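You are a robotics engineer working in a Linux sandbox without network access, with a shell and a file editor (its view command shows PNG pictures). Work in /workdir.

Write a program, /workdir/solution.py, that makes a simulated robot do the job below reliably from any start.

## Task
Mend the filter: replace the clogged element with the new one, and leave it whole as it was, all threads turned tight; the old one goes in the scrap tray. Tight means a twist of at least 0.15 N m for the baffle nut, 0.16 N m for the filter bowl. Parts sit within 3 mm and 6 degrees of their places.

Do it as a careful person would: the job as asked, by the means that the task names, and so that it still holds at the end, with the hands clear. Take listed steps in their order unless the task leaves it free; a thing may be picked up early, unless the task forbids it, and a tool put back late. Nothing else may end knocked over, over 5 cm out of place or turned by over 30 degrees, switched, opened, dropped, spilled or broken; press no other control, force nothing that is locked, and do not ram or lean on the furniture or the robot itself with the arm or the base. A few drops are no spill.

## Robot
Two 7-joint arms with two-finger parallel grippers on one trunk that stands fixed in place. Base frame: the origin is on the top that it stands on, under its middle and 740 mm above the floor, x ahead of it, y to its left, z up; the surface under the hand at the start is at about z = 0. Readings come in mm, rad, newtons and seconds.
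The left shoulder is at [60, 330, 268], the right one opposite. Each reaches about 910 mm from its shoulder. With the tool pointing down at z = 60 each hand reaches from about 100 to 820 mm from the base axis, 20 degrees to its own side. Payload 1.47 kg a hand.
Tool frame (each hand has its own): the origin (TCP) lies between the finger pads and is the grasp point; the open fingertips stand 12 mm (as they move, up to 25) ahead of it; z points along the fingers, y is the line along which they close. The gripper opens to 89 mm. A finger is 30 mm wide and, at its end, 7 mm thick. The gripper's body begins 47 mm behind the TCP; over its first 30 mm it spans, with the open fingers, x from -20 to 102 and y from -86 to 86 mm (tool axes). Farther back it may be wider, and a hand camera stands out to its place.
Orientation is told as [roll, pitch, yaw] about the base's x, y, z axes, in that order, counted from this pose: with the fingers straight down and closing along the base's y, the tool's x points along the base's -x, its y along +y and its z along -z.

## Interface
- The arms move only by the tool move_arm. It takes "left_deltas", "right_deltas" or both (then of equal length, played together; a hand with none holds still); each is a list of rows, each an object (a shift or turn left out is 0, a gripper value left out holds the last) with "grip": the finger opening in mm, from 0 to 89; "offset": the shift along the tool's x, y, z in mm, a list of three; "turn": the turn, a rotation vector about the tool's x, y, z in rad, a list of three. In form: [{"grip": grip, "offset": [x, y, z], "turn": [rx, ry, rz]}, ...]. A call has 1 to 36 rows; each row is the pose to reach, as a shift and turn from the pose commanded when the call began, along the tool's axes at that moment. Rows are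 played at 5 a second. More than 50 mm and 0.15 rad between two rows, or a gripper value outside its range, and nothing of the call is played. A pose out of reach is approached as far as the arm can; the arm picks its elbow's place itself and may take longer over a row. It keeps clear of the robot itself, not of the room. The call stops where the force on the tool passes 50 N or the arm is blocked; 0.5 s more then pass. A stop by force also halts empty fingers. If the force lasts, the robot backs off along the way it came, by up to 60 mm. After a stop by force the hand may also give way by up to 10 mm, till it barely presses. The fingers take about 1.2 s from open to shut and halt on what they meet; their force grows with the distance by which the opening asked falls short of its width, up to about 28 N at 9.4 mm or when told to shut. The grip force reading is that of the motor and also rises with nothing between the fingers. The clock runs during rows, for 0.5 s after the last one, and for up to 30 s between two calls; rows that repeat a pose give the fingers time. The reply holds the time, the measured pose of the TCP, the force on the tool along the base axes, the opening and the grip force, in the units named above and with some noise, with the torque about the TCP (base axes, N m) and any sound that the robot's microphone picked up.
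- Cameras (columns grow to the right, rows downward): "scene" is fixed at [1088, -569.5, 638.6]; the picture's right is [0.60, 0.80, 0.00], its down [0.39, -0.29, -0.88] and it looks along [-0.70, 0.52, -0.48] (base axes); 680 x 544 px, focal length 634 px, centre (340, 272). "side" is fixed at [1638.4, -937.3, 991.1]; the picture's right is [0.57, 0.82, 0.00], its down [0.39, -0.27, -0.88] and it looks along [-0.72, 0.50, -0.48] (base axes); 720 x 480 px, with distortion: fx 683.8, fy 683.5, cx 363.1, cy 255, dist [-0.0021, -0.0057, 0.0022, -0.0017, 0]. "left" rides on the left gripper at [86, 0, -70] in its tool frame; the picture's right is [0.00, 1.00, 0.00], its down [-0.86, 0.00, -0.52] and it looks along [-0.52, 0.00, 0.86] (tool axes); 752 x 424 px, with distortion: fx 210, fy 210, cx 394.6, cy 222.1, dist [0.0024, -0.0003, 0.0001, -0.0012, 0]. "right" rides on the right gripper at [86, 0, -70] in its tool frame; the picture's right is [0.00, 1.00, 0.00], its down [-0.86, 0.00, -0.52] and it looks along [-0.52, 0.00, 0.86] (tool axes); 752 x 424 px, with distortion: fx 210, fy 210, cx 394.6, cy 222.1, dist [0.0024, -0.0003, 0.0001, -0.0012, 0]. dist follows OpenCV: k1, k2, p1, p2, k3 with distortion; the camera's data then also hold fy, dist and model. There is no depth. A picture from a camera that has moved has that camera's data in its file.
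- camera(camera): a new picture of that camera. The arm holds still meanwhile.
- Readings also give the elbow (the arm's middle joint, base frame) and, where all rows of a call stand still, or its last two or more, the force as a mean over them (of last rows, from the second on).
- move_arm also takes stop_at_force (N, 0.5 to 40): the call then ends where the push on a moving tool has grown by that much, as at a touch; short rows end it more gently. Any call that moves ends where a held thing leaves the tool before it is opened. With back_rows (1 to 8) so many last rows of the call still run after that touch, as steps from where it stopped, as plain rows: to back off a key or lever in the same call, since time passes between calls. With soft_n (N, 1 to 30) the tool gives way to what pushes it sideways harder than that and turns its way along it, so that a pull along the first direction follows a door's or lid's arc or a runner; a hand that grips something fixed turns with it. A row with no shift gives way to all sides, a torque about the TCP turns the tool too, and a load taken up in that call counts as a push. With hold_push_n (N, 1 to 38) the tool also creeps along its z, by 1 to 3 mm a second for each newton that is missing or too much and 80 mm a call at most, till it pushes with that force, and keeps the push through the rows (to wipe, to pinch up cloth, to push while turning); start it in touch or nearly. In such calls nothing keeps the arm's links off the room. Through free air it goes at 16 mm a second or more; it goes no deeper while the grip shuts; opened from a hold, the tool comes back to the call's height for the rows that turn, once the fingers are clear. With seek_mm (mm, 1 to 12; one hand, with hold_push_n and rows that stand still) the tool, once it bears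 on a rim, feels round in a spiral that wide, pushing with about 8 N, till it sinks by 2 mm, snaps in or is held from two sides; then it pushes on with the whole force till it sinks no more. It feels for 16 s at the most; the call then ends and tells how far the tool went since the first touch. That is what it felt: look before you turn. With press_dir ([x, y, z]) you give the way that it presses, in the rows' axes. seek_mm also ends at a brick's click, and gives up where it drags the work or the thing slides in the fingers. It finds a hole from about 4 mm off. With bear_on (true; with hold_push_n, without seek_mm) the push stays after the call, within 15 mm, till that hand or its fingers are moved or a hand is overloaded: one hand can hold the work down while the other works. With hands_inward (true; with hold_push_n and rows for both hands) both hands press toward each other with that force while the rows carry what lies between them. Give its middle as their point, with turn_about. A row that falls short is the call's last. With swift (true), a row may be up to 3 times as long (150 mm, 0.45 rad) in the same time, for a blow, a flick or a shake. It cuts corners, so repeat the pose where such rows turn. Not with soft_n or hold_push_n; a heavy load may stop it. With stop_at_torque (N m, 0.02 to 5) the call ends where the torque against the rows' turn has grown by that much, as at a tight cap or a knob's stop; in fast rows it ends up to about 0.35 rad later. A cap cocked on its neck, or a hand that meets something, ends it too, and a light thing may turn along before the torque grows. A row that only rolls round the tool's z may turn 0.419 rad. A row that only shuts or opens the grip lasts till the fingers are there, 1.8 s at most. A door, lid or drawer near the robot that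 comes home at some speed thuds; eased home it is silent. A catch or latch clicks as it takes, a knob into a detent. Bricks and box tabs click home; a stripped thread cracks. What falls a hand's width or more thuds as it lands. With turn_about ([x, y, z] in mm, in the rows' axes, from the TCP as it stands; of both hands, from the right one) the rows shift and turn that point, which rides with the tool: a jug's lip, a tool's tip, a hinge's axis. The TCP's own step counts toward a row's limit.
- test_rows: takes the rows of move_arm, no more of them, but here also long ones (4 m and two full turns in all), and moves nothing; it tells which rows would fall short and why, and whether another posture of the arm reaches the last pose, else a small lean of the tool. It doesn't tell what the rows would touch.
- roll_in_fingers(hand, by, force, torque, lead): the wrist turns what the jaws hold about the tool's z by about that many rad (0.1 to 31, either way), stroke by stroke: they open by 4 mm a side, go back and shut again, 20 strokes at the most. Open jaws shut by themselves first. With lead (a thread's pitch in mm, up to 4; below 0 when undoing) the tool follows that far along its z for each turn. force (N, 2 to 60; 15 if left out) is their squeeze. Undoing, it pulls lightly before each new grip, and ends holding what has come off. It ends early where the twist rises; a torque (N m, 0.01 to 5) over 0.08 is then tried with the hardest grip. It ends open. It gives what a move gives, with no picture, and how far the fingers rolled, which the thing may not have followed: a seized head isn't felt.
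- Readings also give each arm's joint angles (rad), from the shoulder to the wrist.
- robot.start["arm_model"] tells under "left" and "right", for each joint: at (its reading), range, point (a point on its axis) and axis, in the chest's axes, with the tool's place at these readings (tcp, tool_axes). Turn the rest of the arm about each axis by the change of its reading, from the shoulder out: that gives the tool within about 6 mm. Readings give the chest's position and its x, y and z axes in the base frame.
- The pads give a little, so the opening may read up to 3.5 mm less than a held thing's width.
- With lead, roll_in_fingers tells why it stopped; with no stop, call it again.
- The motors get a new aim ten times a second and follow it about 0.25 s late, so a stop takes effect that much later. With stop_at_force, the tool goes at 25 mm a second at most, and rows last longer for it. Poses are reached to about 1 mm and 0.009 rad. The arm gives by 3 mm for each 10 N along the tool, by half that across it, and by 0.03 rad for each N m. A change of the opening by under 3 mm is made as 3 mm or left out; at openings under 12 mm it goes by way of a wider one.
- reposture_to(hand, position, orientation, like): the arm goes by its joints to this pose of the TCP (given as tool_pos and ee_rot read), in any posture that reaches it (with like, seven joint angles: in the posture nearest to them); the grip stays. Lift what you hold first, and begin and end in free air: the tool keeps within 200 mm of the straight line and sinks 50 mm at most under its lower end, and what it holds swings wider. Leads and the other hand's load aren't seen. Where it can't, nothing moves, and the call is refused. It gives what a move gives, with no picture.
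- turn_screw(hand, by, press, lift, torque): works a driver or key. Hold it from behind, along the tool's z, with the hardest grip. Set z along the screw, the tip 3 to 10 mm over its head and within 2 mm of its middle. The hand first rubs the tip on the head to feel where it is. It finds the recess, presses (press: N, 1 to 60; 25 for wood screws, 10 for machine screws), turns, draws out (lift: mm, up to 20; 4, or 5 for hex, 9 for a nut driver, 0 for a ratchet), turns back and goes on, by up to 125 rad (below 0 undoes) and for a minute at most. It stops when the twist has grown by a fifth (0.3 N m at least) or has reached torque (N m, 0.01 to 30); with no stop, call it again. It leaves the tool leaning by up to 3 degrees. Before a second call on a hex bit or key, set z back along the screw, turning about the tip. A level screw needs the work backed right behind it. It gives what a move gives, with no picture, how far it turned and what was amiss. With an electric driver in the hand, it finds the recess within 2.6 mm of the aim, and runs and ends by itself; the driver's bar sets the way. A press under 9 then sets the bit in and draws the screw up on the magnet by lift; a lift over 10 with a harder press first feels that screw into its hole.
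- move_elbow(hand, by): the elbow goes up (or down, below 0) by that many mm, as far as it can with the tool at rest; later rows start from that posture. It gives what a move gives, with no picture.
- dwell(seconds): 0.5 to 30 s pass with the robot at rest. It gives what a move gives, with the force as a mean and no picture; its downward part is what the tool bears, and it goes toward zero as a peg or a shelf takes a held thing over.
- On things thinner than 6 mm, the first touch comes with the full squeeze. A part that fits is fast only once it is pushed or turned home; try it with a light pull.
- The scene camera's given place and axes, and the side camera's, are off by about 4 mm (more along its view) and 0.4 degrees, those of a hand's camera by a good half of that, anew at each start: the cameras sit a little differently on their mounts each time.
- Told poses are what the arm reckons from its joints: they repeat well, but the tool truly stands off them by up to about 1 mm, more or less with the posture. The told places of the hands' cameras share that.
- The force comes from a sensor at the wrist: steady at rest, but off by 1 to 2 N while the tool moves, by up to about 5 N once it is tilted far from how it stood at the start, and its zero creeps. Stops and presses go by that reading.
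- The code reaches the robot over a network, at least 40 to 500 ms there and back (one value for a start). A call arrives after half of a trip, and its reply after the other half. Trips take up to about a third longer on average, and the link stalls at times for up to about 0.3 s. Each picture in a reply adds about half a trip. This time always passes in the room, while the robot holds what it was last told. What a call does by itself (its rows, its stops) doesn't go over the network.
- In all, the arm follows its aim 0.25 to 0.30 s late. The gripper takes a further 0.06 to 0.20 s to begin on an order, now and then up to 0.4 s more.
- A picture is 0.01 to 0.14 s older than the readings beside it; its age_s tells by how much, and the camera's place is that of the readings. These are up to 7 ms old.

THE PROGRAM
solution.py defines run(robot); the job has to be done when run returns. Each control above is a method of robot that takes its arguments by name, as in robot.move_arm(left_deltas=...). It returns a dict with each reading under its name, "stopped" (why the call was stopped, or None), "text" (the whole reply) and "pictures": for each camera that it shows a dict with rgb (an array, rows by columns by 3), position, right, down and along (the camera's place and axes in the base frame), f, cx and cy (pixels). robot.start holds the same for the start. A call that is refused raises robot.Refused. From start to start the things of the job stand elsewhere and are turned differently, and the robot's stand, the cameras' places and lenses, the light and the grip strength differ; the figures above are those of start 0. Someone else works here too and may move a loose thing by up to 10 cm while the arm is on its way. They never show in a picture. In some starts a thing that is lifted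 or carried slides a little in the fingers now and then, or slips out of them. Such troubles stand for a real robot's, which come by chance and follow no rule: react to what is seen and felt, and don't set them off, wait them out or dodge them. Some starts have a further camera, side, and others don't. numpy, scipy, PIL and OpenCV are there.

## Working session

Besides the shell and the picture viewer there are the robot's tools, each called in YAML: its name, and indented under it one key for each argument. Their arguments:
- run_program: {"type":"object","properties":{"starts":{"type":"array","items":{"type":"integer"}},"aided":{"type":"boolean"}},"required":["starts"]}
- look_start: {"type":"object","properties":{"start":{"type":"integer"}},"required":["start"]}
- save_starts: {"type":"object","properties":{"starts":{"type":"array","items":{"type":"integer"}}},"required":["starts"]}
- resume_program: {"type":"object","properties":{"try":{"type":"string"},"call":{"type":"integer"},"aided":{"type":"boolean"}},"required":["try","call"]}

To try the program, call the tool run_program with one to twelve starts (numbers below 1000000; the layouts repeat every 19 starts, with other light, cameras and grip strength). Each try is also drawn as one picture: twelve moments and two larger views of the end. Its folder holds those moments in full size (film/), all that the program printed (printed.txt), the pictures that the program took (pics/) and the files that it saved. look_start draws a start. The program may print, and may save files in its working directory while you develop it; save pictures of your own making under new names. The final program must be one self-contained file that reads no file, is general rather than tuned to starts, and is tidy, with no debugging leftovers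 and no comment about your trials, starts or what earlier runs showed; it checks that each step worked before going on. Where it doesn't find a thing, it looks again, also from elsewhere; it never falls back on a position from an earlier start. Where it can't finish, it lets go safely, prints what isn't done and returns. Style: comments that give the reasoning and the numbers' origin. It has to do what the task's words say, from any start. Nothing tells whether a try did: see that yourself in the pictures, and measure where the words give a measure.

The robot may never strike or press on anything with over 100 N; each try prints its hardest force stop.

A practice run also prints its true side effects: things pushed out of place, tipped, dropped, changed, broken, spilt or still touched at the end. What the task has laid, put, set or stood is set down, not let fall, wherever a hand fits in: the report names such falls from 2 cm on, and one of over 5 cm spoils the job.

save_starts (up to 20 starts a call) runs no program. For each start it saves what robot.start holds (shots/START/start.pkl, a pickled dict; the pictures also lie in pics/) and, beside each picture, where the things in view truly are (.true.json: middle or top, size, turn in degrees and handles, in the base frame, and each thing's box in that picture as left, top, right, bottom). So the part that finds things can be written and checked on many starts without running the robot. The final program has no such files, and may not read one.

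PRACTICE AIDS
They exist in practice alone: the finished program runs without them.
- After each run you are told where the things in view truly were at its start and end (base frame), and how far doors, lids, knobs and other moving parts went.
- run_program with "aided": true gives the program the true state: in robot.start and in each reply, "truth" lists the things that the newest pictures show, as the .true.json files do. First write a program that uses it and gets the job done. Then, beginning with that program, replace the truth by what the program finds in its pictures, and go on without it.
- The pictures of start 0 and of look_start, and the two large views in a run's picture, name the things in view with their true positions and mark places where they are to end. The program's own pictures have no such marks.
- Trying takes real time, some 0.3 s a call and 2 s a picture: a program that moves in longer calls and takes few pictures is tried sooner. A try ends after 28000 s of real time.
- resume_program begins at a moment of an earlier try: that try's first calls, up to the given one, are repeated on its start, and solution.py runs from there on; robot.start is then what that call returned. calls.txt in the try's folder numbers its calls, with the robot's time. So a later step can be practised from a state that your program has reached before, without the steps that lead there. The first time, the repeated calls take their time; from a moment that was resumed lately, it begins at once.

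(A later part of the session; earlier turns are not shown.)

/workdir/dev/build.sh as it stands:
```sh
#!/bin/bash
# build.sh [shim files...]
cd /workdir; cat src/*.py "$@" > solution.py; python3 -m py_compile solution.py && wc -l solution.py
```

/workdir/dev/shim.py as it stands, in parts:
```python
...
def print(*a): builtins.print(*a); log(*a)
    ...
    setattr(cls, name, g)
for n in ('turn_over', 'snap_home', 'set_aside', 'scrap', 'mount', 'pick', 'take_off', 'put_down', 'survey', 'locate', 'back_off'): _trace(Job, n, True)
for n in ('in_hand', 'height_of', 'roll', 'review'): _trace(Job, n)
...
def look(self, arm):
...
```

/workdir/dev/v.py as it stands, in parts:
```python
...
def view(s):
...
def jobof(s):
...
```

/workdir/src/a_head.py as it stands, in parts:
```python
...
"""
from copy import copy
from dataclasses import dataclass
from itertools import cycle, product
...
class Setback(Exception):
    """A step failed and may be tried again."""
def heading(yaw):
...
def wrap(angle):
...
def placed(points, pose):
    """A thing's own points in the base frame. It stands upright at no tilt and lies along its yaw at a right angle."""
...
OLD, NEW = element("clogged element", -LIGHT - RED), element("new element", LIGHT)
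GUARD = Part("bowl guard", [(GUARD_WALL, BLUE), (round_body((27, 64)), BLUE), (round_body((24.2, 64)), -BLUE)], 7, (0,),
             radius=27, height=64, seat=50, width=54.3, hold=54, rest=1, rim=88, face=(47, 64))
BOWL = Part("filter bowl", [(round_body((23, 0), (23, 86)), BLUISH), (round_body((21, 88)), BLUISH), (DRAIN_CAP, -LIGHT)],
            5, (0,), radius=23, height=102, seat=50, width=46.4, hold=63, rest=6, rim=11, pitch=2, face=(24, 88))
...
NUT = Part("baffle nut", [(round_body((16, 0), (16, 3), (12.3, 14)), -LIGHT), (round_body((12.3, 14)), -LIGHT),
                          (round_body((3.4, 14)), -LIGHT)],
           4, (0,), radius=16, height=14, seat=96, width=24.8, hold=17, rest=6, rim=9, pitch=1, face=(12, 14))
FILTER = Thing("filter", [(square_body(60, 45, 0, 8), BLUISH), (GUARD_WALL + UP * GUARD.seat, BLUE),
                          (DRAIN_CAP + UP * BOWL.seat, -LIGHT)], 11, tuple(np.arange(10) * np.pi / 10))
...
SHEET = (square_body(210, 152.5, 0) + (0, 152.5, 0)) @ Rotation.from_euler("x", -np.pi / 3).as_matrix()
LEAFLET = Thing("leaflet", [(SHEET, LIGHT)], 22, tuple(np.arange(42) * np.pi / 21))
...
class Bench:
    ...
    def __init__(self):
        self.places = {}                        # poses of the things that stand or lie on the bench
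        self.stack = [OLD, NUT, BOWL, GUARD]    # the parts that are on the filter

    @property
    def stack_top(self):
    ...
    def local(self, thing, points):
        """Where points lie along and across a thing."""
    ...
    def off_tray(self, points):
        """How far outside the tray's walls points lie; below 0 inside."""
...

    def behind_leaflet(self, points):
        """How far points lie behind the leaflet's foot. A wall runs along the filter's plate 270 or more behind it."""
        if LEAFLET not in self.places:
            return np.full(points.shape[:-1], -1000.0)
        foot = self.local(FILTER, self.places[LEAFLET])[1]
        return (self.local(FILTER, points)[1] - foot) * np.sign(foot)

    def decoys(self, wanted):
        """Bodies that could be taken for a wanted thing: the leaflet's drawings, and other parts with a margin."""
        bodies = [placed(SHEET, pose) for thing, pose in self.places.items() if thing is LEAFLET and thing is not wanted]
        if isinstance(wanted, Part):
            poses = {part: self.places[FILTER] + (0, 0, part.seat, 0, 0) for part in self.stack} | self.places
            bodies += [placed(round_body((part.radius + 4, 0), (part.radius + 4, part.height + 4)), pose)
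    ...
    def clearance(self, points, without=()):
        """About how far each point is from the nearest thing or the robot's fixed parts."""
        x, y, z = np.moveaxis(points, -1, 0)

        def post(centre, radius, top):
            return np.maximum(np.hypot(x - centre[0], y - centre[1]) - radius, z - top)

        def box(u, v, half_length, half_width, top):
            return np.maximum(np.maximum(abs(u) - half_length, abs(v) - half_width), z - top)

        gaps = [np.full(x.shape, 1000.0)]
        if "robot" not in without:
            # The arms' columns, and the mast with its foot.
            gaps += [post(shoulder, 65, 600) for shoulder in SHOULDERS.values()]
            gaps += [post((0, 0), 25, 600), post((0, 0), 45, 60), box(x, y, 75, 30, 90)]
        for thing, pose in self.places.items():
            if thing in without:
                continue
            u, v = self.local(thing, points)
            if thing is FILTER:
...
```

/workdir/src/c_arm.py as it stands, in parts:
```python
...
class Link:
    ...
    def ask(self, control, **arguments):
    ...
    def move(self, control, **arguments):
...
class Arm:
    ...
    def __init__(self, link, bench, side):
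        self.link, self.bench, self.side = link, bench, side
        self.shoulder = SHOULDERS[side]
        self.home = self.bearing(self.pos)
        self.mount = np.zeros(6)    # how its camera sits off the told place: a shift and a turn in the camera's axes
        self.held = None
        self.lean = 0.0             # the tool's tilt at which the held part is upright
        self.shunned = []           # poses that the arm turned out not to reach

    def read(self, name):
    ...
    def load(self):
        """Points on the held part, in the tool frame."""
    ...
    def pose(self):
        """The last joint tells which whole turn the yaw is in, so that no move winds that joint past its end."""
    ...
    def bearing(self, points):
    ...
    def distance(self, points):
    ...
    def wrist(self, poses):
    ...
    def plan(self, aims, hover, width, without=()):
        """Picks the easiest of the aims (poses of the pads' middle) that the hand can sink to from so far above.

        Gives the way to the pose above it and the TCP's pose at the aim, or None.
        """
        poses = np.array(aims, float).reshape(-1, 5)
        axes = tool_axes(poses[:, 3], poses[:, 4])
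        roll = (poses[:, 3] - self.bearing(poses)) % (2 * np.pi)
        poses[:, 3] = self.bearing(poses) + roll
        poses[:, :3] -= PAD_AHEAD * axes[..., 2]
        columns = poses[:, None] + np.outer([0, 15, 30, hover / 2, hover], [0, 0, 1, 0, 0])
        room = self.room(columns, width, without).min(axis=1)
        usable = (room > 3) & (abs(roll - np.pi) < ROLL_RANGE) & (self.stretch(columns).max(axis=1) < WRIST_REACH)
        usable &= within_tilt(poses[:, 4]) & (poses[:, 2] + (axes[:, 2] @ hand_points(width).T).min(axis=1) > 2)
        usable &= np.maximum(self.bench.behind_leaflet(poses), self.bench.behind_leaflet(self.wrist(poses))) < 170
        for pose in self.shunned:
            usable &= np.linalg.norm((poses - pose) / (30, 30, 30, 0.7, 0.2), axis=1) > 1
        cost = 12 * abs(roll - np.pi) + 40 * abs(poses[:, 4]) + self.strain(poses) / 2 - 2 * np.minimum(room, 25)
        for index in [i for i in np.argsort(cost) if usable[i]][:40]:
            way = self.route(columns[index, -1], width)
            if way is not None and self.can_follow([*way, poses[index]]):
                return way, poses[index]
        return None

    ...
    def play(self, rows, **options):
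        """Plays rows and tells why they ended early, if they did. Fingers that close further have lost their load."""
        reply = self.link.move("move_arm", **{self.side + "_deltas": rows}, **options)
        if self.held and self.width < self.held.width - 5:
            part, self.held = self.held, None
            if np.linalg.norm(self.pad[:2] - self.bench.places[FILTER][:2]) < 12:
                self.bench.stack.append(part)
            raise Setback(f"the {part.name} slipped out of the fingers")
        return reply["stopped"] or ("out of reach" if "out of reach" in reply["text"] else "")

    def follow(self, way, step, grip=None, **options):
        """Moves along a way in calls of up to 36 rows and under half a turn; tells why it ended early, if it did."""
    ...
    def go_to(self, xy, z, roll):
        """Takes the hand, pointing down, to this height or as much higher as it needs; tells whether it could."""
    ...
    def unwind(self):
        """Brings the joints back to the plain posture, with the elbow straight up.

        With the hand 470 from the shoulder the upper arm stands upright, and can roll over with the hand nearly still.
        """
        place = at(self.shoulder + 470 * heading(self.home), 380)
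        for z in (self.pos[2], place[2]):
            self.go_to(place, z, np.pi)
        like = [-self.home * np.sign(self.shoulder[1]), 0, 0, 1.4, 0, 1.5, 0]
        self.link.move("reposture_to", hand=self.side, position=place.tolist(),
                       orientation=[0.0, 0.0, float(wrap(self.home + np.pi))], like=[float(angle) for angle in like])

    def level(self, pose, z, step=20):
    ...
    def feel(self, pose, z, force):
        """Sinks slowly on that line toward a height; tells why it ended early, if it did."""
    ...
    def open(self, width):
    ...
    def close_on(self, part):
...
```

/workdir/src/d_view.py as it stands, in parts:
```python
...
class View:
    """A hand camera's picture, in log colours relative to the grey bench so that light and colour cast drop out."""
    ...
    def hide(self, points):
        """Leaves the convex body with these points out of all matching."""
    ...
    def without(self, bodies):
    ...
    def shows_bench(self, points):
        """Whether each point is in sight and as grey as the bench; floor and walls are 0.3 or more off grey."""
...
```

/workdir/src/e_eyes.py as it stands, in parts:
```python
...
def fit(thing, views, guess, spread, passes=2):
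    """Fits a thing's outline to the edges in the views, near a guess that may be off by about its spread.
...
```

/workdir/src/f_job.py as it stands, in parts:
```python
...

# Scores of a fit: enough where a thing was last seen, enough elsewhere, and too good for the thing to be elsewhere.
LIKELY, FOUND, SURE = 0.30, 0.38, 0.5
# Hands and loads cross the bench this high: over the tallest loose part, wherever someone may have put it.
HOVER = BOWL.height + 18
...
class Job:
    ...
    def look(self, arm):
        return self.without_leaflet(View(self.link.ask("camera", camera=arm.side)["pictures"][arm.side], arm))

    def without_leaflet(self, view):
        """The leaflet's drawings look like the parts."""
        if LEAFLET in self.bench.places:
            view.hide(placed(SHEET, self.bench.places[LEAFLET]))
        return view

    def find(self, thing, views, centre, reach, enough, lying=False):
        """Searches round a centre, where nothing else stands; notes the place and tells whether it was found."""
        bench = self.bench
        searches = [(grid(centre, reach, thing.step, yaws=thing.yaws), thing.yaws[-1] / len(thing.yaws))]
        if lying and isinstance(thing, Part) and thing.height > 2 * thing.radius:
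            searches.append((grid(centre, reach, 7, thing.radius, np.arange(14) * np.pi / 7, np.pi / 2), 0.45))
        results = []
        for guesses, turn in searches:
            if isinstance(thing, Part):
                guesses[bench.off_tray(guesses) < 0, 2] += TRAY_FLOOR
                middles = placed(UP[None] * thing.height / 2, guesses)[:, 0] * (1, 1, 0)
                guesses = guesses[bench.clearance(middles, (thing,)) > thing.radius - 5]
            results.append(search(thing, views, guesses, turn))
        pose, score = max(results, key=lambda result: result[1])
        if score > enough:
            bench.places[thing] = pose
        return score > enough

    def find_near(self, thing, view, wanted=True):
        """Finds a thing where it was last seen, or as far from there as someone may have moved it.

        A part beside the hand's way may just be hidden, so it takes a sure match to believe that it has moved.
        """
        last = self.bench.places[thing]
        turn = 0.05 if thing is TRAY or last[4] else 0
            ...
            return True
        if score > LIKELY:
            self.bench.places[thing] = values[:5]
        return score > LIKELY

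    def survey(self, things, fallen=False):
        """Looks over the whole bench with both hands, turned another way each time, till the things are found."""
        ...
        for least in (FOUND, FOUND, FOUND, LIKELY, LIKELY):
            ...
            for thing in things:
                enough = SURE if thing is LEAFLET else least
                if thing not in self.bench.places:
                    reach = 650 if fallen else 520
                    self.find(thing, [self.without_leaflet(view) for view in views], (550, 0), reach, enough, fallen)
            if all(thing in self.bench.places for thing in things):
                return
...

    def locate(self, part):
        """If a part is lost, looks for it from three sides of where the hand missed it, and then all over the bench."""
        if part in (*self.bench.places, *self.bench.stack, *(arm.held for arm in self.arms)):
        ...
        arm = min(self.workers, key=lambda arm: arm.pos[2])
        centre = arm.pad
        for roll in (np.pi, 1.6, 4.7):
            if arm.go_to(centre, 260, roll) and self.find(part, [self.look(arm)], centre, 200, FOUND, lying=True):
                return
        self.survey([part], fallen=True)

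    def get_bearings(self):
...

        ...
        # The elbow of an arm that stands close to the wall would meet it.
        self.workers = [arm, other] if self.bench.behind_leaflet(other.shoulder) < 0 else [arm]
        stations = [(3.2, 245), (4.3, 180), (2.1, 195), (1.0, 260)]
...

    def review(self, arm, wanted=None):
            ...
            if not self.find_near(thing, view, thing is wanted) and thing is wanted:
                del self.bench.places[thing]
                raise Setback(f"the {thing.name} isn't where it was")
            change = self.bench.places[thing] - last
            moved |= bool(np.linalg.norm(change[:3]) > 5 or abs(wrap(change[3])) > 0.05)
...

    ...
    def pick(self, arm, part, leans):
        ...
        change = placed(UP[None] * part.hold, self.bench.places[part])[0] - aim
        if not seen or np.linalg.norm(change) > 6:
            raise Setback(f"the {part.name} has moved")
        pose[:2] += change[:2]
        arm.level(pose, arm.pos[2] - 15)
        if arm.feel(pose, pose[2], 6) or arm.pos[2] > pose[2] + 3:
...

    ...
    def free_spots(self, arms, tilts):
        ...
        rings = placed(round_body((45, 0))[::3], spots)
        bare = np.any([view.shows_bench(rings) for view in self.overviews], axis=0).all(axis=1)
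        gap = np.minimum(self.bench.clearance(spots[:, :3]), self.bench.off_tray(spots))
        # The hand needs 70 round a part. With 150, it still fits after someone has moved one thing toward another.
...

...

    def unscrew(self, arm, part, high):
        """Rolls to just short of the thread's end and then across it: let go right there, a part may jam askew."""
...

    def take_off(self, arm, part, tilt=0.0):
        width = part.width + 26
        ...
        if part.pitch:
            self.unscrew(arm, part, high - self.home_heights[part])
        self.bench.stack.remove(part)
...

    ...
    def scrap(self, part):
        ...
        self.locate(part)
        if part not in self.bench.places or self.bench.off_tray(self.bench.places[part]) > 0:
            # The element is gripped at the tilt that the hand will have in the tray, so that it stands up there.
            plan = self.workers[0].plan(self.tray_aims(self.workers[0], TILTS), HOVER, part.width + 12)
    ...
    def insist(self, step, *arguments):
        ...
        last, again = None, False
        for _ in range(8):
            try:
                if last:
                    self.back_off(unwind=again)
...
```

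```bash
cd /workdir && cat runs/02[1-7]_start*/log.txt | grep "^-- roll" | grep -- " -[0-9]" | sed -E 's/^-- roll (left|right) //; s/\([0-9.]+,/(/; s/ cpu.*//; s/about [0-9.]+/about X/' | sort | uniq -c | sort -rn | head -20; cat dev/t_lost.py | head -60; cat dev/v.py dev/data.py | head -80
```

```text
     80 baffle nut -31 30 -> ()
     59 filter bowl -31 30 -> ()
     49 filter bowl -31 30 -> (it has come off its thread and is still held)
     40 baffle nut -31 30 -> (it has come off its thread and is still held)
     17 filter bowl -0.6 30 -> (the twist at the wrist rose to the torque asked for)
     16 filter bowl -31 55 -> (the twist at the wrist rose to the torque asked for)
     11 baffle nut -0.6 30 -> (the twist at the wrist rose to the torque asked for)
      6 filter bowl -2.9 55 -> ()
      6 filter bowl -2.0 55 -> ()
      6 filter bowl -1.2 55 -> ()
      6 filter bowl -0.9 55 -> ()
      6 baffle nut -2.9 55 -> ()
      6 baffle nut -2.0 55 -> ()
      6 baffle nut -1.2 55 -> ()
      6 baffle nut -0.9 55 -> ()
      5 filter bowl -31 55 -> (the jaws are shut, and hold nothing)
      5 filter bowl -0.6 30 -> ()
      5 baffle nut -0.6 30 -> ()
      3 filter bowl -31 30 -> (it turns too hard, or the strokes slip, at about X N m)
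      1 filter bowl -31 55 -> (the grip shut on nothing)
import sys; sys.path.insert(0,'dev')
from v import *
from multiprocessing import Pool
import re
def best(b,part,views,c,reach):
    res=[]
    for g,turn in [(grid(c,reach,part.step),0)]+([(grid(c,reach,7,part.radius,np.arange(14)*np.pi/7,np.pi/2),.45)] if part is not NUT else []):
        g[b.off_tray(g)<0,2]+=4
        m=placed(UP[None]*part.height/2,g)[:,0]*(1,1,0); g=g[b.clearance(m,(part,))>part.radius-5]
        res.append(search(part,views,g,turn))
    return max(res,key=lambda r:r[1])
def work(d):
    out=[]
    log=open(f'/workdir/runs/{d}/log.txt').read()
    for name,shots in load(d):
        idx=[i for i,s in enumerate(shots) if s['tag']=='locate']
        groups=[]
        for i in idx:
            if groups and groups[-1][-1]==i-1 and len(groups[-1])<3: groups[-1].append(i)
            else: groups.append([i])
        for g in groups[:4]:
            pn=re.search(rf'shot {g[0]}\n   search (\w+ \w+)',log)[1]; part=THINGS[pn]
            T=[s['truth'][pn] for s in shots[g[0]:g[-1]+8] if pn in s['truth']]
            c=np.array(T[0]['centre'],float) if T else np.full(3,np.nan)
            s=shots[g[0]]; b=jobof(s).bench
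            b.stack=[p for p in (OLD,NEW,NUT,BOWL,GUARD) if p not in b.places and p is not part and not (p is OLD and part is NEW)]
            V=[view(shots[i]) for i in g]; M=[v.without(b.decoys(part)) for v in V]
            def f(vs):
                p,sc=best(b,part,vs,s['pos'],220); e=np.hypot(*(placed(UP[None]*part.height/2,p)[0]-c)[:2]); return f"{sc:.2f}{'*' if e<10 else ' '}"
            out.append(f"{name} {g[0]:3} {pn:16} d={np.hypot(*(c-s['pos'])[:2]):4.0f} z={c[2]:.0f} plain {[f([v]) for v in V]} masked {[f([v]) for v in M]} joint {f(M) if len(M)>1 else ''}")
    return out
if __name__=='__main__':
    ds=[d.split('/')[-1] for d in sorted(glob.glob('runs/027_*')+glob.glob('runs/029_*'))]
    with Pool(2) as p:
        for R in p.imap(work,ds):
            for r in R: print(r.replace("'",""),flush=True)
import sys, os
sys.path.insert(0,'/workdir/dev')
from data import *
import glob as _g
from types import SimpleNamespace as NS
exec('\n'.join(open(f).read() for f in sorted(_g.glob('/workdir/src/[a-f]_*.py'))))
np.set_printoptions(precision=1, suppress=True, linewidth=200)
THINGS={k.name:k for k in (GUARD,BOWL,NUT,OLD,NEW,TRAY,FILTER,LEAFLET)}
def armof(s): return NS(pos=s['pos'],axes=s['axes'],width=s['width'],mount=s['mount'])
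def view(s):
    v=View(s['pic'],armof(s))
    if 'leaflet' in s['places']: v.hide(placed(SHEET,s['places']['leaflet']))
    return v
def jobof(s):
    j=Job.__new__(Job); j.bench=Bench(); j.bench.places={THINGS[n]:np.array(p) for n,p in s['places'].items()}; return j
def foot(s, kind):
    t=s['truth'][kind.name]; return np.array(t['centre'],float)-UP*kind.height/2
def crop(s, p, half, size=240, v=None):
    v=v or view(s); c=v.project(np.array(p,float))
    k=size/2/(half*v.focal[0]/max((p-v.position)@v.axes[2],20))
    M=np.array([[k,0,size/2-k*c[0]],[0,k,size/2-k*c[1]]])
    img=(np.exp(v.colour)-0.15).clip(0,3)**0.8*130
    return cv2.warpAffine(img.astype(np.float32),M,(size,size),flags=cv2.INTER_CUBIC).clip(0,255).astype(np.uint8).copy(), M
def draw(s, thing, pose, half, size=300, v=None):
    v=v or view(s); pose=np.pad(np.array(pose,float),(0,11-len(pose)))
    c=placed(np.vstack([p for p,_ in thing.patches]),pose); c=(c.max(0)+c.min(0))/2
    im,M=crop(s,c,half,size,v=v)
    for p,_ in thing.patches:
        b,n=outline(v,p,pose); px=v.project(placed(b,pose),pose[5:]); ok=sample(v.clear,px)>.99
        for q,o in zip(px@M[:,:2].T+M[:,2],ok):
            cv2.circle(im,tuple(q.round().astype(int)),1,(255,255,0) if o else (255,0,0),-1)
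    return im
import pickle, glob, numpy as np, cv2
def load(pattern):
    for d in sorted(glob.glob(f'/workdir/runs/{pattern}/shots.pkl')):
        yield d.split('/')[-2], pickle.load(open(d,'rb'))
def sheet(ims, cols, out='/workdir/pics/m.png', scale=1, rgb=True):
    ims=[cv2.resize(i,None,fx=scale,fy=scale,interpolation=cv2.INTER_AREA if scale<1 else cv2.INTER_CUBIC) if scale!=1 else i for i in ims]
    ims=[np.dstack([i]*3) if i.ndim==2 else i for i in ims]
    h=max(i.shape[0] for i in ims);w=max(i.shape[1] for i in ims)
    W=np.zeros((h*-(-len(ims)//cols),w*cols,3),np.uint8)
    for k,i in enumerate(ims): W[k//cols*h:k//cols*h+i.shape[0],k%cols*w:k%cols*w+i.shape[1]]=np.clip(i,0,255)
    cv2.imwrite(out,W[...,::-1] if rgb else W)
```

```bash
cd /workdir && nproc && cat > dev/t_local.py <<'EOF'
import sys; sys.path.insert(0,'dev')
from v import *
from multiprocessing import Pool
def work(d):
    out=[]; rng=np.random.default_rng(1)
    for name,shots in load(d):
        for i,s in enumerate(shots):
            if s['tag'] not in ('review','pick') or s['held']: continue
            v=view(s); b=jobof(s).bench
            for part in (NUT,NEW,OLD,BOWL,GUARD):
                if part not in b.places or part.name not in s['truth']: continue
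                last=b.places[part]
                if np.hypot(*(last[:2]-s['pos'][:2]))>25 or last[4]: continue
                t=s['truth'][part.name]
                if t['tilt']>20 or np.hypot(*(np.array(t['centre'][:2])-last[:2]))>5: continue
                val,sc=fit(part,[v],last,(3,3,0,0,0),passes=3)
                err=np.hypot(*(val[:2]-t['centre'][:2]))
                bare=[]
                for k in range(4):
                    g=last+np.r_[rng.uniform(-90,90,2),0,0,0]
                    if b.clearance(g[None,:3])[0]>part.radius+5 and b.off_tray(g[None])[0]>0: bare.append(fit(part,[v],g,(3,3,0,0,0),passes=3)[1])
                out.append((part.name,name,i,s['tag'],sc,err,bare))
    return out
if __name__=='__main__':
    ds=[d.split('/')[-1] for d in sorted(glob.glob('runs/024_*')+glob.glob('runs/026_*')+glob.glob('runs/027_*')+glob.glob('runs/029_*'))]
    with Pool(2) as p: R=sum(p.map(work,ds),[])
    for part in (NUT,NEW,OLD,BOWL,GUARD):
        r=[x for x in R if x[0]==part.name]
        sc=np.array([x[4] for x in r]); bare=np.array(sum([x[6] for x in r],[]+[0]))
        print(part.name,len(r),'true pct',np.round(np.percentile(sc,[0,2,10,50]),2).tolist(),'err max',round(max(x[5] for x in r),1),'bare',np.round(np.percentile(bare,[50,90,99,100]),2).tolist())
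        print('   ',[(x[1],x[2],round(x[4],2),round(x[5],1)) for x in sorted(r,key=lambda x:x[4])[:4]])
EOF
time python3 dev/t_local.py 2>&1 | sed 's/np.float64//g'
```

```text
2
baffle nut 161 true pct [0.29, 0.3, 0.36, 0.6] err max 4.5 bare [0.01, 0.04, 0.08, 0.16]
    [('029_start116', 30, (0.29), (0.4)), ('029_start116', 28, (0.3), (0.5)), ('029_start116', 35, (0.3), (0.5)), ('029_start116', 20, (0.3), (0.6))]
new element 105 true pct [0.58, 0.67, 0.7, 0.76] err max 2.0 bare [0.02, 0.04, 0.08, 0.11]
    [('027_start89', 20, (0.58), (1.1)), ('026_start111', 16, (0.6), (1.4)), ('026_start94', 16, (0.67), (0.4)), ('029_start117', 19, (0.68), (0.5))]
clogged element 43 true pct [0.36, 0.38, 0.46, 0.66] err max 2.4 bare [0.01, 0.04, 0.08, 0.09]
    [('026_start92', 13, (0.36), (1.6)), ('026_start111', 14, (0.38), (2.4)), ('026_start110', 18, (0.43), (1.2)), ('029_start122', 14, (0.44), (0.3))]
filter bowl 134 true pct [0.47, 0.51, 0.53, 0.55] err max 3.3 bare [0.01, 0.03, 0.12, 0.24]
    [('024_start86', 25, (0.47), (0.5)), ('029_start121', 27, (0.49), (2.0)), ('024_start83', 27, (0.5), (0.3)), ('026_start111', 24, (0.51), (3.1))]
bowl guard 129 true pct [0.49, 0.5, 0.53, 0.58] err max 3.1 bare [0.01, 0.03, 0.05, 0.07]
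    [('026_start110', 31, (0.49), (1.4)), ('026_start111', 27, (0.49), (3.1)), ('024_start84', 26, (0.49), (1.0)), ('026_start111', 7, (0.51), (2.9))]
real	2m27.356s
user	4m36.395s
sys	0m3.205s
```

```bash
cd /workdir && cp -r src dev/src_031 && python3 - <<'EOF'
import re
def sub(path, old, new):
    s = open(path).read()
    assert s.count(old) == 1, (path, old[:60], s.count(old))
    open(path, 'w').write(s.replace(old, new))
A, C, D, F = 'src/a_head.py', 'src/c_arm.py', 'src/d_view.py', 'src/f_job.py'

sub(A, "from copy import copy\n", "from contextlib import suppress\nfrom copy import copy\n")
sub(A, """        self.stack = [OLD, NUT, BOWL, GUARD]    # the parts that are on the filter
""", """        self.stack = [OLD, NUT, BOWL, GUARD]    # the parts that are on the filter
        self.fallen = set()                     # the parts that have slipped out of a hand
""")
sub(A, '''    def behind_leaflet(self, points):
        """How far points lie behind the leaflet's foot. A wall runs along the filter's plate 270 or more behind it."""
        if LEAFLET not in self.places:
            return np.full(points.shape[:-1], -1000.0)
        foot = self.local(FILTER, self.places[LEAFLET])[1]
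        return (self.local(FILTER, points)[1] - foot) * np.sign(foot)

    def decoys(self, wanted):
        """Bodies that could be taken for a wanted thing: the leaflet's drawings, and other parts with a margin."""
        bodies = [placed(SHEET, pose) for thing, pose in self.places.items() if thing is LEAFLET and thing is not wanted]
        if isinstance(wanted, Part):
''', '''    def in_tray(self, part):
        return part in self.places and self.off_tray(self.places[part]) < 0

    def off_wall(self, points):
        """The least gap to the wall, which runs along the filter's plate 270 or more behind the leaflet's foot."""
        if LEAFLET not in self.places or FILTER not in self.places:
            return np.full(points.shape[:-1], 1000.0)
        foot = self.local(FILTER, self.places[LEAFLET])[1]
        return 270 - (self.local(FILTER, points)[1] - foot) * np.sign(foot)

    def decoys(self, wanted=None):
        """Bodies that could be taken for a wanted thing: the leaflet's drawings, and other parts with a margin."""
        bodies = [placed(SHEET, self.places[LEAFLET])] if LEAFLET in self.places else []
        if isinstance(wanted, Part) and FILTER in self.places:
''')
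sub(A, '''        """About how far each point is from the nearest thing or the robot's fixed parts."""''',
       '''        """About how far each point is from the nearest thing, the wall or the robot's fixed parts."""''')
sub(A, "        gaps = [np.full(x.shape, 1000.0)]\n", "        gaps = [self.off_wall(points) - 30]\n")

sub(C, "        self.shunned = []           # poses that the arm turned out not to reach",
       "        self.shunned = []           # poses that have led to a setback, at any height")
sub(C, "        usable &= np.maximum(self.bench.behind_leaflet(poses), self.bench.behind_leaflet(self.wrist(poses))) < 170\n", "")
sub(C, "(30, 30, 30, 0.7, 0.2)", "(30, 30, np.inf, 0.7, 0.2)")
sub(C, """            part, self.held = self.held, None
""", """            part, self.held = self.held, None
            self.bench.fallen.add(part)
""")
sub(C, '''        """Brings the joints back to the plain posture, with the elbow straight up.
''', '''        """Brings the joints back to the plain posture, with the elbow straight up, if the robot finds a way there.
''')
sub(C, '''        like = [-self.home * np.sign(self.shoulder[1]), 0, 0, 1.4, 0, 1.5, 0]
        self.link.move("reposture_to", hand=self.side, position=place.tolist(),
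                       orientation=[0.0, 0.0, float(wrap(self.home + np.pi))], like=[float(angle) for angle in like])
''', '''        like = [float(-self.home * np.sign(self.shoulder[1])), 0, 0, 1.4, 0, 1.5, 0]
        with suppress(Setback):
            self.link.move("reposture_to", hand=self.side, position=place.tolist(), like=like,
                           orientation=[0.0, 0.0, float(wrap(self.home + np.pi))])
''')

sub(F, '''# Scores of a fit: enough where a thing was last seen, enough elsewhere, and too good for the thing to be elsewhere.
LIKELY, FOUND, SURE = 0.30, 0.38, 0.5
''', '''# Scores of a fit: more than bare bench gives, more than other things give in several views and in one, and too good
# for the thing to be elsewhere.
FAINT, LIKELY, FOUND, SURE = 0.24, 0.32, 0.38, 0.5
''')
sub(F, '''        return self.without_leaflet(View(self.link.ask("camera", camera=arm.side)["pictures"][arm.side], arm))

    def without_leaflet(self, view):
        """The leaflet's drawings look like the parts."""
        if LEAFLET in self.bench.places:
            view.hide(placed(SHEET, self.bench.places[LEAFLET]))
        return view
''', '''        return View(self.link.ask("camera", camera=arm.side)["pictures"][arm.side], arm)
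''')
sub(F, '''        bench = self.bench
        searches =''', '''        bench = self.bench
        views = [view.without(bench.decoys(thing)) for view in views]
        searches =''')
sub(F, '''        if score > LIKELY:
            self.bench.places[thing] = values[:5]
        return score > LIKELY
''', '''        if score > FAINT:
            self.bench.places[thing] = values[:5]
        return score > FAINT
''')
sub(F, '''                enough = SURE if thing is LEAFLET else least
                if thing not in self.bench.places:
                    reach = 650 if fallen else 520
                    self.find(thing, [self.without_leaflet(view) for view in views], (550, 0), reach, enough, fallen)
''', '''                enough = SURE if thing is LEAFLET else least
                if thing not in self.bench.places:
                    self.find(thing, views, (550, 0), 650 if fallen else 520, enough, fallen)
''')
sub(F, '''        """If a part is lost, looks for it from three sides of where the hand missed it, and then all over the bench."""''',
       '''        """Looks for a lost part from three sides of where the hand missed it, then round about, then all over."""''')
sub(F, '''        centre = arm.pad
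        for roll in (np.pi, 1.6, 4.7):
            if arm.go_to(centre, 260, roll) and self.find(part, [self.look(arm)], centre, 200, FOUND, lying=True):
                return
        self.survey([part], fallen=True)
''', '''        centre, views = arm.pad, []
        for roll in (np.pi, 1.6, 4.7):
            if arm.go_to(centre, 260, roll):
                views.append(self.look(arm))
                if self.find(part, views[-1:], centre, 200, FOUND, lying=True):
                    return
        if len(views) > 1 and self.find(part, views, centre, 220, LIKELY, lying=True):
            return
        # Only stations ahead of the trunk will do, and none so near the shoulder that the arm folds up.
        ring = centre + 250 * heading(np.arange(6) * np.pi / 3)
        for station in ring[(ring[:, 0] > 100) & (arm.distance(ring) > 220)]:
            if arm.go_to(station, 260, np.pi) and self.find(part, [self.look(arm)], station, 200, FOUND, lying=True):
                return
        self.survey([part], fallen=True)
''')
sub(F, "if self.bench.behind_leaflet(other.shoulder) < 0 else [arm]", "if self.bench.off_wall(other.shoulder) > 270 else [arm]")
sub(F, '''                del self.bench.places[thing]
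                raise Setback(f"the {thing.name} isn't where it was")
''', '''                # It may be glare that hides it, so the next look is from another side.
                arm.shunned.append(arm.pose)
                del self.bench.places[thing]
                raise Setback(f"the {thing.name} isn't where it was")
''')
sub(F, '''        if not seen or np.linalg.norm(change) > 6:
            raise Setback(f"the {part.name} has moved")
''', '''        if not seen or np.linalg.norm(change) > 6:
            arm.shunned.append(pose)
            raise Setback(f"the {part.name} has moved")
''')
sub(F, '''        bare = np.any([view.shows_bench(rings) for view in self.overviews], axis=0).all(axis=1)
''', '''        views = [view.without(self.bench.decoys()) for view in self.overviews]
        bare = np.any([view.shows_bench(rings) for view in views], axis=0).all(axis=1)
''')
s = open(F).read()
a, b = s.index("    def unscrew("), s.index("    def take_off(")
s = s[:a] + '''    def unscrew(self, arm, part, pose, high):
        """Rolls to 2 rad short of the thread's end, and crosses that end in one long stroke of the wrist.

        A part that is let go when it is already off its thread tips a little, and jams if it is rolled on.
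        """
        left, stop = 2 * np.pi * (part.rest - high) / part.pitch - 2, ""
        while left > 0.1:
            # A moderate squeeze undoes a thread that is just tight; the hardest is for when that gets nowhere.
            turn, stop = self.roll(arm, part, -1, 55, torque=0.8) if stop else self.roll(arm, part, -min(left, 31), 30)
            if "come off" in stop:
                return
            left -= max(turn, 1)
        start = np.array([*pose[:2], pose[2] + part.rest - part.pitch / np.pi, arm.bearing(pose) + np.pi - 2.2, 0])
        # The stroke follows the thread and rises 1.5 more, which pulls with about 5 N.
        end = start + (0, 0, 0.7 * part.pitch + 1.5, 4.4, 0)
        for _ in range(3):
            arm.open(part.width + 16)
            if arm.follow([start], 10) or not arm.close_on(part) or arm.follow([end], 10):
                break
            if not arm.feel(end, end[2] + 12, 7) and abs(arm.width - part.width) < 3:
                return
        raise Setback(f"the {part.name} doesn't come off its thread")

''' + s[b:]
open(F, 'w').write(s)
sub(F, "self.unscrew(arm, part, high - self.home_heights[part])", "self.unscrew(arm, part, pose, high - self.home_heights[part])")
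sub(F, '''        if part not in self.bench.places or self.bench.off_tray(self.bench.places[part]) > 0:
            # The element is gripped''', '''        # One that has fallen in gets one try at being set down properly.
        if part in self.bench.fallen or not self.bench.in_tray(part):
            self.bench.fallen.discard(part)
            # The element is gripped''')
sub(F, '''        if part not in self.bench.places or self.bench.off_tray(self.bench.places[part]) > 0:
            raise Setback''', '''        if not self.bench.in_tray(part):
            raise Setback''')
sub(F, '''        for _ in range(8):
            try:
''', '''        for attempt in range(8):
            if attempt % 4 == 0:
                for arm in self.arms:
                    arm.shunned.clear()
            try:
''')
sub('dev/shim.py', "'pick', 'take_off',", "'pick', 'take_off', 'unscrew',")
EOF
dev/build.sh dev/shim.py; awk 'length>120{print FILENAME":"FNR}' src/*.py; cat dev/sum.sh
```

```text
1326 solution.py
src/a_head.py:127
src/c_arm.py:99
src/c_arm.py:212
src/f_job.py:289
#!/bin/bash
for d in runs/$1_*; do echo == $d; grep -E "${2:-no plan|try [1-9]|tilt 0.[1-9]|tilt -|TROUBLE|MOVED|leant|snap|thud|REFUSED|DONE|Error|high|left the|out of reach}" $d/log.txt | cut -c1-${3:-200}; done
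```

```bash
cd /workdir && python3 - <<'EOF'
F='src/f_job.py'
s=open(F).read()
old="""        start = np.array([*pose[:2], pose[2] + part.rest - part.pitch / np.pi, arm.bearing(pose) + np.pi - 2.2, 0])
"""
new="""        high = max(high, part.rest - part.pitch / np.pi)
        start = np.array([*pose[:2], pose[2] + high, arm.bearing(pose) + np.pi - 2.2, 0])
"""
assert old in s
open(F,'w').write(s.replace(old,new))
EOF
dev/build.sh dev/shim.py; python3 -m pyflakes solution.py 2>&1 | head
```

```text
1327 solution.py
python3.13: No module named pyflakes
```

run_program:
  starts: [116,122,123,132,133,134,135,136]
  aided: true

```text
start 116: the program ran to its end; ended at 984 s after 204 calls; force stops 0; side effects: none; picture: runs/032_start116/film.png
truly, at the start (base frame, mm): new element middle [496.0, 158.0, 17.0], turned -33.0 degrees; baffle nut middle [600.0, 57.0, 103.0], turned 180.0 degrees; filter bowl middle [600.0, 57.0, 101.0], turned 180.0 degrees; bowl guard middle [600.0, 57.0, 82.0], turned 180.0 degrees; clogged element middle [600.0, 57.0, 79.0], turned 180.0 degrees; filter scrap top [767.0, 48.0, 4.0], turned -174.0 degrees
truly, at the end (base frame, mm): new element middle [599.0, 57.0, 79.0], turned -37.0 degrees; baffle nut middle [600.0, 57.0, 103.0], turned 169.0 degrees; filter bowl middle [600.0, 57.0, 101.0], turned -162.0 degrees; bowl guard middle [600.0, 57.0, 82.0], turned 179.0 degrees; clogged element middle [748.0, 46.0, 21.0], turned -175.0 degrees; filter scrap top [767.0, 48.0, 4.0], turned -174.0 degrees
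The filter is mended.

start 122: the program ran to its end; ended at 999 s after 204 calls; force stops 0; side effects: none; picture: runs/032_start122/film.png
truly, at the start (base frame, mm): new element middle [538.0, 174.0, 17.0], turned -69.0 degrees; baffle nut middle [600.0, 57.0, 103.0], turned -180.0 degrees; filter bowl middle [600.0, 57.0, 101.0], turned 180.0 degrees; bowl guard middle [600.0, 57.0, 82.0], turned 180.0 degrees; clogged element middle [600.0, 57.0, 79.0], turned -180.0 degrees; filter scrap top [870.0, -4.0, 4.0], turned -173.0 degrees
truly, at the end (base frame, mm): new element middle [600.0, 57.0, 79.0], turned -82.0 degrees; baffle nut middle [600.0, 57.0, 103.0], turned 175.0 degrees; filter bowl middle [600.0, 57.0, 101.0], turned -169.0 degrees; bowl guard middle [600.0, 57.0, 82.0], turned 180.0 degrees; clogged element middle [853.0, -8.0, 21.0], turned -176.0 degrees; filter scrap top [870.0, -4.0, 4.0], turned -173.0 degrees
Setback: the new element has moved.
The filter is mended.

start 123: the program ran to its end; ended at 925 s after 199 calls; force stops 0; side effects: none; picture: runs/032_start123/film.png
truly, at the start (base frame, mm): new element middle [618.0, -50.0, 17.0], turned -48.0 degrees; baffle nut middle [600.0, 57.0, 103.0], turned 180.0 degrees; filter bowl middle [600.0, 57.0, 101.0], turned 180.0 degrees; bowl guard middle [600.0, 57.0, 82.0], turned 180.0 degrees; clogged element middle [600.0, 57.0, 79.0], turned 180.0 degrees; filter scrap top [783.0, 122.0, 4.0], turned 161.0 degrees; leaflet middle [592.0, -322.0, 133.0], turned -171.0 degrees
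truly, at the end (base frame, mm): new element middle [599.0, 56.0, 79.0], turned -4.0 degrees; baffle nut middle [600.0, 57.0, 103.0], turned 169.0 degrees; filter bowl middle [600.0, 57.0, 101.0], turned -168.0 degrees; bowl guard middle [600.0, 57.0, 82.0], turned 180.0 degrees; clogged element middle [767.0, 130.0, 21.0], turned -168.0 degrees; filter scrap top [783.0, 122.0, 4.0], turned 161.0 degrees
The filter is mended.

start 132: the program ran to its end; ended at 977 s after 232 calls; force stops 0; side effects: none; picture: runs/032_start132/film.png
truly, at the start (base frame, mm): new element middle [194.0, -278.0, 17.0], turned -4.0 degrees; baffle nut middle [193.0, -50.0, 103.0], turned -90.0 degrees; filter bowl middle [193.0, -50.0, 101.0], turned -90.0 degrees; bowl guard middle [193.0, -50.0, 82.0], turned -90.0 degrees; clogged element middle [193.0, -50.0, 79.0], turned -90.0 degrees; filter scrap top [284.0, 227.0, 4.0], turned -55.0 degrees; leaflet middle [501.0, -48.0, 133.0], turned -93.0 degrees; scrap tray middle [284.0, 227.0, 15.0], turned -55.0 degrees
truly, at the end (base frame, mm): new element middle [192.0, -50.0, 79.0], turned 39.0 degrees; baffle nut middle [193.0, -50.0, 103.0], turned -96.0 degrees; filter bowl middle [193.0, -50.0, 101.0], turned -77.0 degrees; bowl guard middle [193.0, -50.0, 82.0], turned -90.0 degrees; clogged element middle [285.0, 228.0, 21.0], turned -104.0 degrees; filter scrap top [284.0, 227.0, 4.0], turned -55.0 degrees
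The filter is mended.

start 133: the program ran to its end; ended at 960 s after 202 calls; force stops 0; side effects: none; picture: runs/032_start133/film.png
truly, at the start (base frame, mm): new element middle [647.0, -44.0, 17.0], turned 54.0 degrees; baffle nut middle [500.0, -57.0, 103.0], turned 0.0 degrees; filter bowl middle [500.0, -57.0, 101.0], turned 0.0 degrees; bowl guard middle [500.0, -57.0, 82.0], turned 0.0 degrees; clogged element middle [500.0, -57.0, 79.0], turned 0.0 degrees; filter scrap top [199.0, -135.0, 4.0], turned 12.0 degrees; scrap tray middle [199.0, -135.0, 15.0], turned 12.0 degrees; leaflet middle [623.0, 190.0, 133.0], turned -4.0 degrees
truly, at the end (base frame, mm): new element middle [500.0, -58.0, 79.0], turned 61.0 degrees; baffle nut middle [500.0, -57.0, 103.0], turned -17.0 degrees; filter bowl middle [500.0, -57.0, 101.0], turned 13.0 degrees; bowl guard middle [500.0, -57.0, 82.0], turned 1.0 degrees; clogged element middle [197.0, -137.0, 21.0], turned 40.0 degrees; filter scrap top [199.0, -135.0, 4.0], turned 12.0 degrees
The filter is mended.

start 134: the program ran to its end; ended at 1049 s after 233 calls; force stops 0; side effects: none; picture: runs/032_start134/film.png
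truly, at the start (base frame, mm): new element middle [429.0, -139.0, 17.0], turned 120.0 degrees; baffle nut middle [207.0, -76.0, 103.0], turned -45.0 degrees; filter bowl middle [207.0, -76.0, 101.0], turned -45.0 degrees; bowl guard middle [207.0, -76.0, 82.0], turned -45.0 degrees; clogged element middle [207.0, -76.0, 79.0], turned -45.0 degrees; filter scrap top [85.0, 149.0, 4.0], turned -34.0 degrees; leaflet middle [490.0, 75.0, 133.0], turned -60.0 degrees
truly, at the end (base frame, mm): new element middle [207.0, -75.0, 79.0], turned -171.0 degrees; baffle nut middle [207.0, -76.0, 103.0], turned -62.0 degrees; filter bowl middle [207.0, -76.0, 101.0], turned -31.0 degrees; bowl guard middle [207.0, -76.0, 82.0], turned -45.0 degrees; clogged element middle [84.0, 149.0, 21.0], turned -37.0 degrees; filter scrap top [85.0, 149.0, 4.0], turned -34.0 degrees
Setback: can't make out the filter from near by.
The filter is mended.

start 135: the program ran to its end; ended at 977 s after 203 calls; force stops 0; side effects: none; picture: runs/032_start135/film.png
truly, at the start (base frame, mm): new element middle [496.0, 158.0, 17.0], turned -33.0 degrees; baffle nut middle [600.0, 57.0, 103.0], turned 180.0 degrees; filter bowl middle [600.0, 57.0, 101.0], turned 180.0 degrees; bowl guard middle [600.0, 57.0, 82.0], turned 180.0 degrees; filter scrap top [767.0, 48.0, 4.0], turned -174.0 degrees
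truly, at the end (base frame, mm): new element middle [599.0, 56.0, 79.0], turned -36.0 degrees; baffle nut middle [600.0, 57.0, 103.0], turned 177.0 degrees; filter bowl middle [600.0, 57.0, 101.0], turned -168.0 degrees; bowl guard middle [600.0, 57.0, 82.0], turned 180.0 degrees; clogged element middle [750.0, 42.0, 21.0], turned -176.0 degrees; filter scrap top [767.0, 48.0, 4.0], turned -174.0 degrees
The filter is mended.

start 136: the program ran to its end; ended at 959 s after 224 calls; force stops 0; side effects: none; picture: runs/032_start136/film.png
truly, at the start (base frame, mm): new element middle [369.0, -247.0, 17.0], turned -152.0 degrees; baffle nut middle [172.0, -182.0, 103.0], turned -45.0 degrees; filter bowl middle [172.0, -182.0, 101.0], turned -45.0 degrees; bowl guard middle [172.0, -182.0, 82.0], turned -45.0 degrees; clogged element middle [172.0, -182.0, 79.0], turned -45.0 degrees; filter scrap top [108.0, 106.0, 4.0], turned -74.0 degrees; leaflet middle [473.0, 35.0, 133.0], turned -47.0 degrees
truly, at the end (base frame, mm): new element middle [171.0, -182.0, 79.0], turned -114.0 degrees; baffle nut middle [172.0, -182.0, 103.0], turned -67.0 degrees; filter bowl middle [172.0, -182.0, 101.0], turned -27.0 degrees; bowl guard middle [172.0, -182.0, 82.0], turned -44.0 degrees; clogged element middle [106.0, 105.0, 21.0], turned -69.0 degrees; filter scrap top [108.0, 106.0, 4.0], turned -74.0 degrees
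Setback: can't make out the filter from near by.
The filter is mended.
```

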